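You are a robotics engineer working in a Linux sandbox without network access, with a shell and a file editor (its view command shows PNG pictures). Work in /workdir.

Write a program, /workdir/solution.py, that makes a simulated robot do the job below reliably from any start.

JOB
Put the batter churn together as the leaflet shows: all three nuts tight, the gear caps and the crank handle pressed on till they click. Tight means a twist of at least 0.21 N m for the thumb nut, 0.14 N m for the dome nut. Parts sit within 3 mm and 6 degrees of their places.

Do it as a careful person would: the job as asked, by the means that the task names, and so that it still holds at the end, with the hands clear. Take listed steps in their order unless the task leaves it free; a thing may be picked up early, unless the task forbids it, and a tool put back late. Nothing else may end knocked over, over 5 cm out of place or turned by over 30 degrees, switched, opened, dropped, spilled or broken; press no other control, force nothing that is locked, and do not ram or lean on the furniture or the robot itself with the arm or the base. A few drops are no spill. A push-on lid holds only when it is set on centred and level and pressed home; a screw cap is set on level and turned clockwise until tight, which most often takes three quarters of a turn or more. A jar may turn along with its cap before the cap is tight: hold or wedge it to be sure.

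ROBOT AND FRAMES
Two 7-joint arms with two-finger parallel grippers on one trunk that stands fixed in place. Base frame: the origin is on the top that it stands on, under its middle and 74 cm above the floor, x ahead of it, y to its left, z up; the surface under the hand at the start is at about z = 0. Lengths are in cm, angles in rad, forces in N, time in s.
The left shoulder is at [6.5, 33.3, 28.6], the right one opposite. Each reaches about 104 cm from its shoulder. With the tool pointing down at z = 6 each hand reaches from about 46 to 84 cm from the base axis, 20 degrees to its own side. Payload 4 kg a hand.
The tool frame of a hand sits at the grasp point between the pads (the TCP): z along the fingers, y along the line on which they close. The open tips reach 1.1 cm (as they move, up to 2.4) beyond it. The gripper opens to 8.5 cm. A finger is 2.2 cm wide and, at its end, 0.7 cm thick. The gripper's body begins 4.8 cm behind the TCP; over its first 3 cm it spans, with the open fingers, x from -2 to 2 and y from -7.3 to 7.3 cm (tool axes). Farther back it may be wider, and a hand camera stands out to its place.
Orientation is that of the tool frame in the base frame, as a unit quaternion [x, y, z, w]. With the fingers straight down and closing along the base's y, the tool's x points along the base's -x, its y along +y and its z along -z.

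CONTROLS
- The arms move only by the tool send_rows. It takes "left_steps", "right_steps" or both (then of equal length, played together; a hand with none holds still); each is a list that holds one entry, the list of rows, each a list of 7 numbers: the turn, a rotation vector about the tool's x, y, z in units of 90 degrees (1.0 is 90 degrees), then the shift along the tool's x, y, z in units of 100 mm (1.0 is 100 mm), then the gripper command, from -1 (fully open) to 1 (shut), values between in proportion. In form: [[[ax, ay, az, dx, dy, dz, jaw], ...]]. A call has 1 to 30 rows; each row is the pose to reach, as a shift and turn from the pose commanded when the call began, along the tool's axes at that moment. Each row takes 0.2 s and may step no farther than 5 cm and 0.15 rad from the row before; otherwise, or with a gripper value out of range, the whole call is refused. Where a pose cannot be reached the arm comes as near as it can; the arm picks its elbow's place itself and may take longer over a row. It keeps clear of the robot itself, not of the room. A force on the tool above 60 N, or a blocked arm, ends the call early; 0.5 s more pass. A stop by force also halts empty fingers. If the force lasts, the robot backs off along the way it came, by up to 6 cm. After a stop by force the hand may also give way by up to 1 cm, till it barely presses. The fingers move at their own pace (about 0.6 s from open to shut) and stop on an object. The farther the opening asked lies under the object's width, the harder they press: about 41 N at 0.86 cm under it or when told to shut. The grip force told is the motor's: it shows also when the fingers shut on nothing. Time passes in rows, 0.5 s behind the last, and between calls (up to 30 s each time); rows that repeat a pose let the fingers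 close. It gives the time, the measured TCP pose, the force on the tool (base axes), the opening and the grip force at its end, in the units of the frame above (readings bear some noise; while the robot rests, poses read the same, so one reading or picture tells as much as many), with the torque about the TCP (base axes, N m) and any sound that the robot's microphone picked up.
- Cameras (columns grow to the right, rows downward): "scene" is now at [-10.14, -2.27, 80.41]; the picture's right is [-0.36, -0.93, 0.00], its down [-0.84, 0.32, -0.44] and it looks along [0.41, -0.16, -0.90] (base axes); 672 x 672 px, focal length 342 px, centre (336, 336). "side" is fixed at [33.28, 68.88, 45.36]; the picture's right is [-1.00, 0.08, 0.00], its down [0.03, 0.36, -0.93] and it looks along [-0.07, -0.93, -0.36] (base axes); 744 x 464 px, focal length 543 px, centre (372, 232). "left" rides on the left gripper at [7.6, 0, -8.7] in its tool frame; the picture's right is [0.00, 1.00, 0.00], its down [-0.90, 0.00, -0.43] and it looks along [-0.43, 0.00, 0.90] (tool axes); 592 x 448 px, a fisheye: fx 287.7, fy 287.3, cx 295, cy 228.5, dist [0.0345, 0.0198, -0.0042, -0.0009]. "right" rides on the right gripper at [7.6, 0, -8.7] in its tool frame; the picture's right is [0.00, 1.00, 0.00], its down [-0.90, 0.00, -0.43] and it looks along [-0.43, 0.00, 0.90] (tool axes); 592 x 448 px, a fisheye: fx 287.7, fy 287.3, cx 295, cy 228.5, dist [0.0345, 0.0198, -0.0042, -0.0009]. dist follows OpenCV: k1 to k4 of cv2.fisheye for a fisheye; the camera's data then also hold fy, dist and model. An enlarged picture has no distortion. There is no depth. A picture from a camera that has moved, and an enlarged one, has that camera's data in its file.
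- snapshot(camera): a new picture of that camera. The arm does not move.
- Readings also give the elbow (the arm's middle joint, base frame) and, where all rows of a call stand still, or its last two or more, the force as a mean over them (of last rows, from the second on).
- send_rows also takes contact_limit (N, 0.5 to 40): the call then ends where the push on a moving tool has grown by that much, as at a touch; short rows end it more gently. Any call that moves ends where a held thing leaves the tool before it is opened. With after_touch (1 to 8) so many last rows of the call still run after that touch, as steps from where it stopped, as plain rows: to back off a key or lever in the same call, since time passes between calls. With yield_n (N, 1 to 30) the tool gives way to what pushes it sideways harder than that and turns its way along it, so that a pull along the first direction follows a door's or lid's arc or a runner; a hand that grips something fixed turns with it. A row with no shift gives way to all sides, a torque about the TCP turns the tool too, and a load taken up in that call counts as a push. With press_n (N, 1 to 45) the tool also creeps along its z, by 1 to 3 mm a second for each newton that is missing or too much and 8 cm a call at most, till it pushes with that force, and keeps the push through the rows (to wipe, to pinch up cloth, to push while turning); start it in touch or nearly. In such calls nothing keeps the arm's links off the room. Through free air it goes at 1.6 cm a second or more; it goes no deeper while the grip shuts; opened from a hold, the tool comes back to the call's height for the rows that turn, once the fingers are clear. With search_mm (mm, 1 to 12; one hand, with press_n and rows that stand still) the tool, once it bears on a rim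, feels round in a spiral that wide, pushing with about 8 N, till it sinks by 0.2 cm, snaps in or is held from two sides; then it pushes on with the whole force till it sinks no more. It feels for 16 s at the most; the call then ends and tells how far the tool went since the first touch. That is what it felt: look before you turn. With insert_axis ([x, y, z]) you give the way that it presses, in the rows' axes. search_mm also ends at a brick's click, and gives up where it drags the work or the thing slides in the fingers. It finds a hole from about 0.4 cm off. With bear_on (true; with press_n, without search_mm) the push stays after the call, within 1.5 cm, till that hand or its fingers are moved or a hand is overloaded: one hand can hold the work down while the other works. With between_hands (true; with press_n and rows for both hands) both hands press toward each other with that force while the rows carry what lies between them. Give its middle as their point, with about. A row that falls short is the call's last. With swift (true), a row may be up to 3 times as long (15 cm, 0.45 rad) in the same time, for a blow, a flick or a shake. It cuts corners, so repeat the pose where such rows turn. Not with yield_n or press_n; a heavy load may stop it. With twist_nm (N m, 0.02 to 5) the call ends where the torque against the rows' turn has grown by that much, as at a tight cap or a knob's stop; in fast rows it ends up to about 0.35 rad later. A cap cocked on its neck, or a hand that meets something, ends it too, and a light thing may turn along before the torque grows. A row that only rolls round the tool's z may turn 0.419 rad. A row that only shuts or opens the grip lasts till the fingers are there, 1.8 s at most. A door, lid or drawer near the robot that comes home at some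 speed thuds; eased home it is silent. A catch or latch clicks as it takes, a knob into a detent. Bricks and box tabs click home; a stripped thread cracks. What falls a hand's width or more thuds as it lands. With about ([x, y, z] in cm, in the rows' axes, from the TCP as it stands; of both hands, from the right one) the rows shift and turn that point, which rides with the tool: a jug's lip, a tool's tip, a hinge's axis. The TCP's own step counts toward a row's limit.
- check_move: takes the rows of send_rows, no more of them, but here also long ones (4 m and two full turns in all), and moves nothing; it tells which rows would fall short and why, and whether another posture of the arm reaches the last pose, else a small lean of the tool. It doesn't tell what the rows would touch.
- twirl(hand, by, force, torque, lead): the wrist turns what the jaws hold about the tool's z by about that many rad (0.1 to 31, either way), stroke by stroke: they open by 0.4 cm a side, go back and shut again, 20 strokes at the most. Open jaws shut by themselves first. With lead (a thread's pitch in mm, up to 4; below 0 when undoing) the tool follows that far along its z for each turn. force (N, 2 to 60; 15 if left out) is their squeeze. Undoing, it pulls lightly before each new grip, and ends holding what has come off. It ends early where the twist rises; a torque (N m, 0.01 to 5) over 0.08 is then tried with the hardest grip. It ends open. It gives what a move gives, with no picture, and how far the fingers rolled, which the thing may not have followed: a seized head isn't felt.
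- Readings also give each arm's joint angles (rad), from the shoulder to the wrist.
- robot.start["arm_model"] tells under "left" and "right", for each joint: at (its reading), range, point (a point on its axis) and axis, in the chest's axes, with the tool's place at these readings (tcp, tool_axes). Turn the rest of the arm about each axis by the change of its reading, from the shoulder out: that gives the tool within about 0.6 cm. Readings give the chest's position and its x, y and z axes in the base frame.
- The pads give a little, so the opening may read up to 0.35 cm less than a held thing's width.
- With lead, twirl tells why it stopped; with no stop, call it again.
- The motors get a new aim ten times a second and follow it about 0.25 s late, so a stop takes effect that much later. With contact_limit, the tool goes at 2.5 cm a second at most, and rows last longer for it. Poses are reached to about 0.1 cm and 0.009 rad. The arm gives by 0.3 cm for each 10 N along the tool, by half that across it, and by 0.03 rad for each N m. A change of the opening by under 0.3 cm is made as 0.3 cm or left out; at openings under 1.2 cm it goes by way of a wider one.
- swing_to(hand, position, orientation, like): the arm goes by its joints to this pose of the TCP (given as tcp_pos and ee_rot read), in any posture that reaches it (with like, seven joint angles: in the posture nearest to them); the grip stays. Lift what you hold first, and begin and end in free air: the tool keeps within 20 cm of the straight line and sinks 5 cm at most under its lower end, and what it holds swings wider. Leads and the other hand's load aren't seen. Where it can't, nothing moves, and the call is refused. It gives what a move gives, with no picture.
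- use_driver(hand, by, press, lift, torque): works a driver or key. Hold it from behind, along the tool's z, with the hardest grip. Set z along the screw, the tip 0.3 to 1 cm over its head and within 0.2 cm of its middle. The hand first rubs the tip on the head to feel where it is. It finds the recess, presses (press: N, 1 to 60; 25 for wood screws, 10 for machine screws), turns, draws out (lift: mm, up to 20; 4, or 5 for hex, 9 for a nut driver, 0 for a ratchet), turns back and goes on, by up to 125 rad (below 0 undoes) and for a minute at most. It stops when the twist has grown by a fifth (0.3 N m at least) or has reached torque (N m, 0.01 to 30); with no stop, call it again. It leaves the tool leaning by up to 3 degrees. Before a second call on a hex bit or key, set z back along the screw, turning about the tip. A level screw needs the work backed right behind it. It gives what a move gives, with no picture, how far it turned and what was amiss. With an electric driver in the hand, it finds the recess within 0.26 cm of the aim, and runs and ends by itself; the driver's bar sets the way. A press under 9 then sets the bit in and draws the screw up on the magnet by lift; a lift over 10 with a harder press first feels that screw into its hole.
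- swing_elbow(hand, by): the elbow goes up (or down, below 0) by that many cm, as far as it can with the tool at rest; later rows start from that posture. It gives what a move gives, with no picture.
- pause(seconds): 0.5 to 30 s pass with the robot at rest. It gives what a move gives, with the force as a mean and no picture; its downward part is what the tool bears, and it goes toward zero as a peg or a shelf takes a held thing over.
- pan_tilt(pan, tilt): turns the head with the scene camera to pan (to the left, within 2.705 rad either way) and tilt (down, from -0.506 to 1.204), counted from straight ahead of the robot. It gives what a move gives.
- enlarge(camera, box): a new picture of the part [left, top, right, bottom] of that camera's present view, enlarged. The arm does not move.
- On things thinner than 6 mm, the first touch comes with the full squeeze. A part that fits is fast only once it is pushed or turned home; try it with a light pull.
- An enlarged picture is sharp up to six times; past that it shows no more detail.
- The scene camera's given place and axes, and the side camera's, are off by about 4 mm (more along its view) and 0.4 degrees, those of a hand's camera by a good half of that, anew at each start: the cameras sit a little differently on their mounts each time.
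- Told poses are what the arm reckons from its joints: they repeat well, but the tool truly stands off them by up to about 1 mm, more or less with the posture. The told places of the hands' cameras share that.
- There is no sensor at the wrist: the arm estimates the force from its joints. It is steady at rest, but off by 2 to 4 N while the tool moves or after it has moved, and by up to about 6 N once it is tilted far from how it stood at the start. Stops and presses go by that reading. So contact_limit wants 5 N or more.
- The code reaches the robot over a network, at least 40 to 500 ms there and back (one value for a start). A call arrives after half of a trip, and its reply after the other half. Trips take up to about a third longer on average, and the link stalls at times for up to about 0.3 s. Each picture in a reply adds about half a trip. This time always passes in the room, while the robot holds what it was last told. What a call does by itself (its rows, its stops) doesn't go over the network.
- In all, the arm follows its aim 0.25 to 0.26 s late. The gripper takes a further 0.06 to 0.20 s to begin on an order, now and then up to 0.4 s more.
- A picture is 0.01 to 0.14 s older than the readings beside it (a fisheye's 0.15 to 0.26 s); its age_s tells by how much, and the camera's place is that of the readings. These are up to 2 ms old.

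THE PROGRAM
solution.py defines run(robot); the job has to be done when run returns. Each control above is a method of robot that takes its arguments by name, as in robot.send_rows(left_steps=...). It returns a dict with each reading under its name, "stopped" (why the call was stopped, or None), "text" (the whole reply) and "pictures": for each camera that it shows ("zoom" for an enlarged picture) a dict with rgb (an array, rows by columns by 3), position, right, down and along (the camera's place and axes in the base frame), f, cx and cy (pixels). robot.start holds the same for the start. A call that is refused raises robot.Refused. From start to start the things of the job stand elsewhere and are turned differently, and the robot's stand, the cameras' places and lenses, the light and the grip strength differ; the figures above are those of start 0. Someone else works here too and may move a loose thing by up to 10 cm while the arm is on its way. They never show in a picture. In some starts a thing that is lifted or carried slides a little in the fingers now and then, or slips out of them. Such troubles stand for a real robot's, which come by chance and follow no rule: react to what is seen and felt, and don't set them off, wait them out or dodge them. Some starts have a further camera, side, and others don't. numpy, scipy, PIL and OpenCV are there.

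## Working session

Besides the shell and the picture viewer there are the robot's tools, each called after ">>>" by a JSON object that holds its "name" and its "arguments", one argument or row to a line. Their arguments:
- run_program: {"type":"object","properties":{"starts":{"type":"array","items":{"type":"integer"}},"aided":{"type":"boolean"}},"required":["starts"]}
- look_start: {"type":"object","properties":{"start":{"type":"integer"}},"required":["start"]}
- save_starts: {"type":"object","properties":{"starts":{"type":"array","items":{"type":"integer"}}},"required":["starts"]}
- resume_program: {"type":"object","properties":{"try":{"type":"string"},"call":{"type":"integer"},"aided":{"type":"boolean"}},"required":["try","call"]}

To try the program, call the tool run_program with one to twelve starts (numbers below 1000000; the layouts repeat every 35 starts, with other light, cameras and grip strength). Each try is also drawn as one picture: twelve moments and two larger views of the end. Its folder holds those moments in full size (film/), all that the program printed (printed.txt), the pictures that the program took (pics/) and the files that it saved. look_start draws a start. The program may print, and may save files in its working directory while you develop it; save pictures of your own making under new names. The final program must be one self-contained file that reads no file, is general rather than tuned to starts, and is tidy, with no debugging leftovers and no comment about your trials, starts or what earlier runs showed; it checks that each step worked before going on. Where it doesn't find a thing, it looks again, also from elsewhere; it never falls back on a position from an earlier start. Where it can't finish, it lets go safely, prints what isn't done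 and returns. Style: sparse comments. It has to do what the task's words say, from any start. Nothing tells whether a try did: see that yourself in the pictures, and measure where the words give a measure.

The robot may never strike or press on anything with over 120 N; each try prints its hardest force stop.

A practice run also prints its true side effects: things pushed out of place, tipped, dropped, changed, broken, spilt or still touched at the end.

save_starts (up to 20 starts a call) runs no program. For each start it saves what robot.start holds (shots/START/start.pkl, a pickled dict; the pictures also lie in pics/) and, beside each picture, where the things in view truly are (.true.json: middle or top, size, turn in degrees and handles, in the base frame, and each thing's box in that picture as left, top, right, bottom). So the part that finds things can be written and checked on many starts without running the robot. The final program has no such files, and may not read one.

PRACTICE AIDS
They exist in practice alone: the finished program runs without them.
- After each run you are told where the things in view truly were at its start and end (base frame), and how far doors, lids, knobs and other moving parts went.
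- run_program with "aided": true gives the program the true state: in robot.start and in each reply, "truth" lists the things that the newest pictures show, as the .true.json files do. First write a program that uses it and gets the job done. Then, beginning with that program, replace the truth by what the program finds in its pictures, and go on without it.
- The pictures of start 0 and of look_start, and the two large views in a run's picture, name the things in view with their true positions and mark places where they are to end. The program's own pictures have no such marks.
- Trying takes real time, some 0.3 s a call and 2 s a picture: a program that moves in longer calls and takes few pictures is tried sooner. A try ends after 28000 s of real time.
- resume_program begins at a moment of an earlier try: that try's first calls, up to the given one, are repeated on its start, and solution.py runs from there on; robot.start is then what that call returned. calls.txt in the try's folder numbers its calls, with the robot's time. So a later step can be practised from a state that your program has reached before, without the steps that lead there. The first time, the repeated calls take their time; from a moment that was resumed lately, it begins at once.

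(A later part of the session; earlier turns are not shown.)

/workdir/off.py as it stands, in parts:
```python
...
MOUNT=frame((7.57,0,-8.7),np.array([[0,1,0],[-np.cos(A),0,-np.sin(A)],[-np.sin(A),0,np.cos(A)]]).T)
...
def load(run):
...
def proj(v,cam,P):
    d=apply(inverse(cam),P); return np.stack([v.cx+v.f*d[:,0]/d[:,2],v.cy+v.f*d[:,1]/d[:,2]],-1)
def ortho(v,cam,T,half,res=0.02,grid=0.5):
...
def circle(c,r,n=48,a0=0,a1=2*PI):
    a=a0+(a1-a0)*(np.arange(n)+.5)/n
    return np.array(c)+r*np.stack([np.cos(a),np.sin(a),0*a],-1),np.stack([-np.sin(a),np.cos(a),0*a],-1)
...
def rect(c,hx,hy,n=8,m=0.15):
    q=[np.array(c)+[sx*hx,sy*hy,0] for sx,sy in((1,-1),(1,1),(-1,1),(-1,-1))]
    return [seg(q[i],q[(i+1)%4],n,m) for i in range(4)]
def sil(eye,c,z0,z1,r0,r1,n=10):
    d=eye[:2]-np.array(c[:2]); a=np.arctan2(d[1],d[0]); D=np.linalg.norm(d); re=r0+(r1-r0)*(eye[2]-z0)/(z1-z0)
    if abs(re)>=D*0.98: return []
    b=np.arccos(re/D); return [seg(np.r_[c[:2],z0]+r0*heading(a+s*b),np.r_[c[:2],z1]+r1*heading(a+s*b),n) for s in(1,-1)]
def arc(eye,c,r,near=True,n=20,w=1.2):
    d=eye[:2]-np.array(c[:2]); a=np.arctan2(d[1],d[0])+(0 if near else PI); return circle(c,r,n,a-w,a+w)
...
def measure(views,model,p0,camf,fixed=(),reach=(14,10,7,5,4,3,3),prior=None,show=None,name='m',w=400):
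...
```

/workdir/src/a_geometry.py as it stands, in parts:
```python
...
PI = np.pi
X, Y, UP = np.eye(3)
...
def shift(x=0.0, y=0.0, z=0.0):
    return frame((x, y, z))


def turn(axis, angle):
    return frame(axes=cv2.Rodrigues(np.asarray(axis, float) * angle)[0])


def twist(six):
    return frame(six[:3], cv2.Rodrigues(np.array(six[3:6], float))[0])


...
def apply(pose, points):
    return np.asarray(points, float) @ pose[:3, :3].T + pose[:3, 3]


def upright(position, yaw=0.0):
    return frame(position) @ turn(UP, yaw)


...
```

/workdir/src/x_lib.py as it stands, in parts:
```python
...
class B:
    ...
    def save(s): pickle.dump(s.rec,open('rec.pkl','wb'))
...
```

View /workdir/pics/m.png

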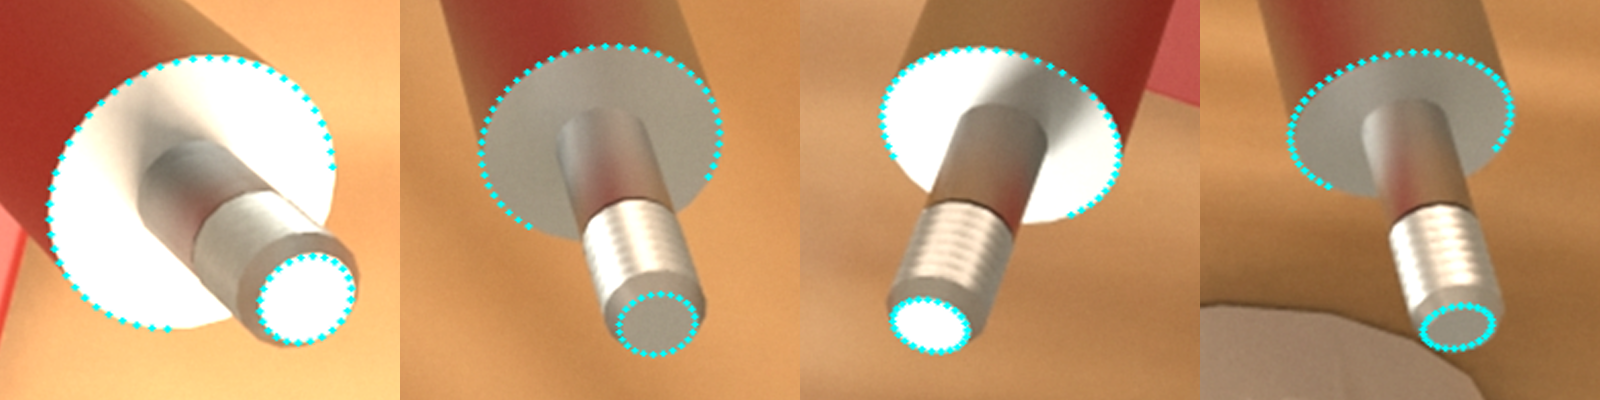

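```bash
cd /workdir; cat > m2.py <<'E'
from off import *
vs=load('runs/005_start0')
CR=MOUNT@twist([.253,.072,-.008,.0025,-.0029,.0055])
camf=lambda p,v:v.tool@CR
Y0=np.radians(-105)
def stack(files,name):
    Image.fromarray(np.vstack([np.array(Image.open(f'pics/{f}.png')) for f in files])).save(f'pics/{name}.png')
def teeth(v,T,r0,r1):
    a=np.linspace(0,2*PI,720,endpoint=False); r=np.linspace(r0,r1,60)
    P=apply(T,np.stack([np.outer(np.cos(a),r).ravel(),np.outer(np.sin(a),r).ravel(),np.zeros(720*60)],-1))
    uv=proj(v,camf(0,v),P).reshape(720,60,2).astype(np.float32); I=cv2.remap(v.img,uv[...,0],uv[...,1],cv2.INTER_LINEAR).mean(2)
    F=np.fft.rfft(I,axis=0); n=8+np.argmax(abs(F[8:50]).sum(1)); k=abs(F[n]); print('teeth',n,'phase deg',np.degrees(-np.angle(F[n].sum())/n).round(1),'r',r[k>k.max()/2][[0,-1]])
def sg(p,eye):
    T=upright((p['x'],p['y'],.4),p['yaw']); return T,rect((0,0,p['z']),p['a'],p['a'])
p=measure([vs[i] for i in(34,39,44)],sg,dict(x=24.7,y=-49,yaw=Y0,z=1.8,a=.38),camf,show=[0,1,2],name='a',w=300)
teeth(vs[34],upright((p['x'],p['y'],.4+p['z']),p['yaw']),.8,1.3)
def lg(p,eye):
    T=upright((p['x'],p['y'],.4),p['yaw']); e=eye(T)
    return T,[circle((0,0,p['z']),p['rb'])]+rect((0,0,p['z']),p['a'],p['a'])+sil(e,(0,0),p['z1']+.1,p['z2']-.1,p['rh'],p['rh'])+[arc(e,(0,0,p['z2']),p['rh']),arc(e,(0,0,p['z1']),p['rh'])]
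p=measure([vs[i] for i in(36,41,46)],lg,dict(x=31.3,y=-56.8,yaw=Y0,z=4.5,a=.72,rb=.43,rh=1.1,z1=1.2,z2=3.4),camf,show=[0,1,2],name='b',w=300)
teeth(vs[36],upright((p['x'],p['y'],.4+p['z1']),p['yaw']),1.7,2.3)
def nut(p,eye):
    T=upright((p['x'],p['y'],.4),0); e=eye(T)
    return T,[circle((0,0,p['z']),p['rb']),arc(e,(0,0,p['z']),p['r'],False,40),arc(e,(0,0,0),p['r'],True,40)]
p=measure([vs[i] for i in(37,42,47)],nut,dict(x=23.3,y=-54.4,z=1.2,rb=.42,r=1.36),camf,show=[0,1,2],name='c',w=300)
def cap(p,eye):
    T=upright((p['x'],p['y'],.4),0); e=eye(T)
    return T,[circle((0,0,p['z']),p['rt'],24),arc(e,(0,0,0),p['r']),arc(e,(0,0,p['z1']),p['r'])]+sil(e,(0,0),0,p['z1'],p['r'],p['r'])
p=measure([vs[i] for i in(35,40,45)],cap,dict(x=30,y=-49.8,z=1.3,rt=.5,r=.8,z1=1.0),camf,show=[0,1,2],name='d',w=300,reach=(10,7,5,4,3))
p=measure([vs[i] for i in(35,40,45)],cap,dict(x=35.2,y=-48.8,z=1.9,rt=.7,r=1.2,z1=1.2),camf,show=[0,1,2],name='e',w=300,reach=(30,25,20,14,10,7,5,4,3))
def han(p,eye):
    T=upright((p['x'],p['y'],.4),0); e=eye(T)
    return T,[arc(e,(0,0,p['z']),p['rt'],False),arc(e,(0,0,0),p['r'])]+sil(e,(0,0),0,p['z'],p['r'],p['rt'])
p=measure([vs[i] for i in(38,43,48)],han,dict(x=20.4,y=-65.5,z=3.6,rt=1.2,r=.9),camf,show=[0,1,2],name='f',w=300)
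def crank(p,eye):
    T=upright((p['x'],p['y'],.4),p['yaw']); e=eye(T)
    return T,rect((0,0,p['z']),p['a'],p['a'])+[circle((p['L'],0,p['zp']),p['rp'],20)]
p=measure([vs[i] for i in(38,43,48)],crank,dict(x=27.45,y=-62.4,yaw=Y0,z=1.1,a=.75,L=5.6,zp=2.5,rp=.27),camf,show=[0,1,2],name='g',w=300,reach=(25,20,14,10,7,5,4,3))
o=ortho(vs[38],camf(0,vs[38]),upright((p['x'],p['y'],.4+p['z']),p['yaw'])@shift(2.5,0,0),(4.5,3),0.02); Image.fromarray(np.hstack([o,ortho(vs[43],camf(0,vs[43]),upright((p['x'],p['y'],.4+p['z']),p['yaw'])@shift(2.5,0,0),(4.5,3),0.02)])).save('pics/h.png')
stack('abcd','m1');stack('efgh','m2')
Image.fromarray(np.hstack([np.array(Image.open(f'pics/{f}.png')) for f in('m1','m2')])).save('pics/m.png')
E
python3 m2.py
```

```text
{'x': 24.722, 'y': -49.003, 'yaw': -1.8285, 'z': 1.771, 'a': 0.397} med px 0.31
teeth 16 phase deg -0.1 r [1.122 1.283]
{'x': 31.234, 'y': -56.813, 'yaw': -1.8307, 'z': 4.482, 'a': 0.738, 'rb': 0.441, 'rh': 1.251, 'z1': 1.358, 'z2': 3.36} med px 0.4
teeth 29 phase deg 0.1 r [2.107 2.259]
{'x': 23.296, 'y': -54.417, 'z': 1.19, 'rb': 0.429, 'r': 1.305} med px 0.45
{'x': 29.998, 'y': -49.762, 'z': 1.314, 'rt': 0.498, 'r': 0.798, 'z1': 1.011} med px 0.48
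{'x': 35.18, 'y': -48.536, 'z': 1.814, 'rt': 0.795, 'r': 1.248, 'z1': 1.22} med px 0.48
{'x': 20.408, 'y': -65.434, 'z': 3.18, 'rt': 1.242, 'r': 0.899} med px 0.47
{'x': 27.421, 'y': -62.321, 'yaw': -1.8434, 'z': 1.086, 'a': 0.807, 'L': 5.46, 'zp': 2.39, 'rp': -0.0} med px 0.39
```

View /workdir/pics/m.png

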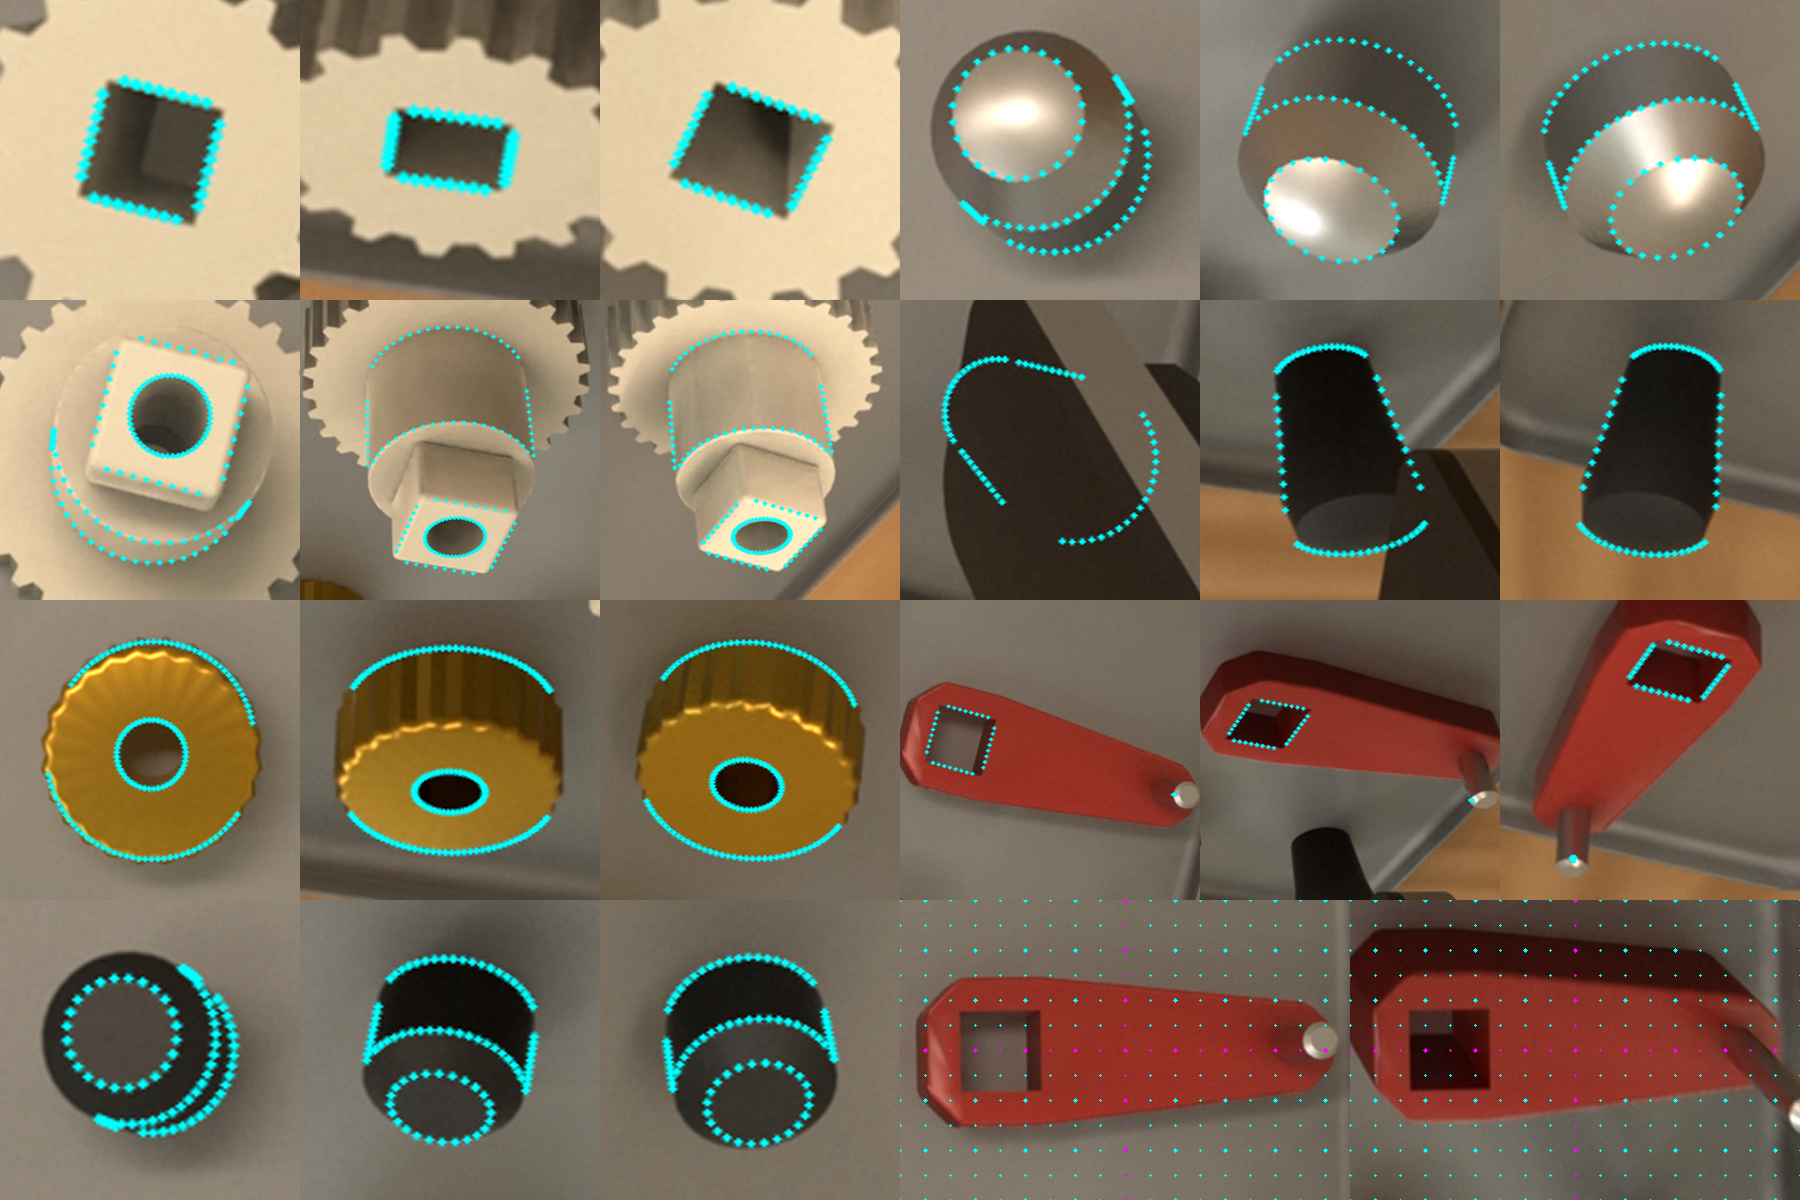

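```bash
cd /workdir; cat > m3.py <<'E'
from off import *
vs=load('runs/005_start0')
CR=MOUNT@twist([.253,.072,-.008,.0025,-.0029,.0055])
camf=lambda p,v:v.tool@CR
def crank(p,eye):
    T=upright((p['x'],p['y'],.4),p['yaw']); e=eye(T)
    return T,rect((0,0,1.1),.8,.8)+[circle((p['L'],0,2.5),p['rp'],20)]+sil(e,(p['L'],0),1.5,2.3,p['r'],p['r'])
p=measure([vs[i] for i in(38,43,48)],crank,dict(x=27.42,y=-62.32,yaw=np.radians(-105),L=5.75,rp=.25,r=.35),camf,reach=(10,7,5,4,3))
K=['cx','cy','cz','rx','ry','rz']
def bridge(p,eye):
    T=upright((p['x'],p['y'],p['z']),p['yaw'])@twist([0,0,0,p['rxo'],p['ryo'],0]); e=eye(T); cs=[arc(e,(0,0,p['zc']),p['rc'],True,30,2.2),circle((0,0,p['zt']),p['rt'],16)]
    for s in(1,-1):
        cs+=[circle((s*10.8,0,0),p['rh'],20),circle((s*p['db'],0,0),p['rb'])]+rect((s*p['ds'],0,0),p['sx'],p['sy'],5)
    return T,cs
cl=lambda p,v:v.tool@MOUNT@twist([p[k] for k in K])
p=dict(x=18.4,y=11.5,z=1.6,yaw=np.radians(30),rxo=0,ryo=0,zc=.6,rc=.9,zt=6.2,rt=.22,rh=.46,db=3.375,rb=1.62,ds=6.3,sx=.73,sy=.3,**{k:0 for k in K})
pr=dict(cx=.1,cy=.1,cz=.1,rx=.002,ry=.002,rz=.002)
dims=('zc','rc','zt','rt','rh','db','rb','ds','sx','sy')
p=measure([vs[i] for i in(54,56,58)],bridge,p,cl,fixed=dims,reach=(14,10,7,5),prior=pr)
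p=measure([vs[i] for i in range(54,60)],bridge,p,cl,reach=(14,10,7,5,4,3),prior=pr,show=[1,3,5],name='a',w=450)
T=upright((p['x'],p['y'],p['z']),p['yaw'])@twist([0,0,0,p['rxo'],p['ryo'],0]); CL=MOUNT@twist([p[k] for k in K])
o1=np.hstack([ortho(vs[54],vs[54].tool@CL,T@shift(9,0,0),(4.5,3.5)),ortho(vs[58],vs[58].tool@CL,T@shift(0,-2.7,0)@turn(X,PI/2)@shift(0,2,0),(9,3.5))])
def bowl(p,eye):
    T=upright((p['x'],p['y'],0),0); e=eye(T)
    return T,[circle((0,0,p['z']),p['r'],80),arc(e,(0,0,p['zb']),p['rb'],False,30,1.0)]
q=measure([vs[60],vs[61]],bowl,dict(x=46.1,y=12.8,z=7.6,r=8.2,zb=.3,rb=6),lambda p,v:v.tool@CL,show=[0,1],name='b',w=450)
Tf=upright((26.605,-16.399,1.2),1.4352)
o2=np.hstack([np.array(Image.open('pics/b.png')),ortho(vs[31],camf(0,vs[31]),Tf@shift(-7,0,0),7.5,1/30,1)[:450,:450]])
Image.fromarray(np.vstack([np.array(Image.open('pics/a.png')),o1,o2])).save('pics/m1.png')
Tw=upright((44.5,-54.1,5.3),np.radians(-88))
ow=[ortho(vs[49],camf(0,vs[49]),Tw@turn(UP,PI/2)@turn(X,PI/2),(2.5,5.5)),ortho(vs[50],camf(0,vs[50]),Tw@turn(X,PI/2),(2.5,5.5)),ortho(vs[51],camf(0,vs[51]),Tw@shift(2.7,0,4.7)@turn(UP,PI/2),(2.5,5.5))]
Tb=upright((43.2,-28,1.8),np.radians(133))
ow+=[ortho(vs[52],camf(0,vs[52]),Tb,(2.5,6.5),0.02*6.5/5.5)[:550]]
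Image.fromarray(np.hstack(ow)).resize((int(sum(o.shape[1] for o in ow)*1.5),825)).save('pics/m2.png')
E
python3 m3.py
```

```text
{'x': 27.422, 'y': -62.313, 'yaw': -1.8254, 'L': 5.736, 'rp': 0.31, 'r': 0.309} med px 0.49
{'x': 18.481, 'y': 11.448, 'z': 1.639, 'yaw': 0.5207, 'rxo': 0.0064, 'ryo': -0.0346, 'cx': -0.096, 'cy': 0.133, 'cz': -0.077, 'rx': -0.0002, 'ry': 0.0027, 'rz': 0.0015} med px 0.32
{'x': 18.481, 'y': 11.452, 'z': 1.635, 'yaw': 0.5175, 'rxo': -0.0055, 'ryo': -0.0321, 'zc': 0.701, 'rc': 0.888, 'zt': 6.153, 'rt': 0.19, 'rh': 0.477, 'db': 3.398, 'rb': 1.653, 'ds': 6.297, 'sx': 0.762, 'sy': 0.279, 'cx': -0.158, 'cy': 0.131, 'cz': -0.12, 'rx': -0.0002, 'ry': 0.0039, 'rz': 0.0056} med px 0.14
{'x': 46.002, 'y': 12.803, 'z': 7.627, 'r': 8.235, 'zb': 0.225, 'rb': 5.837} med px 0.46
```

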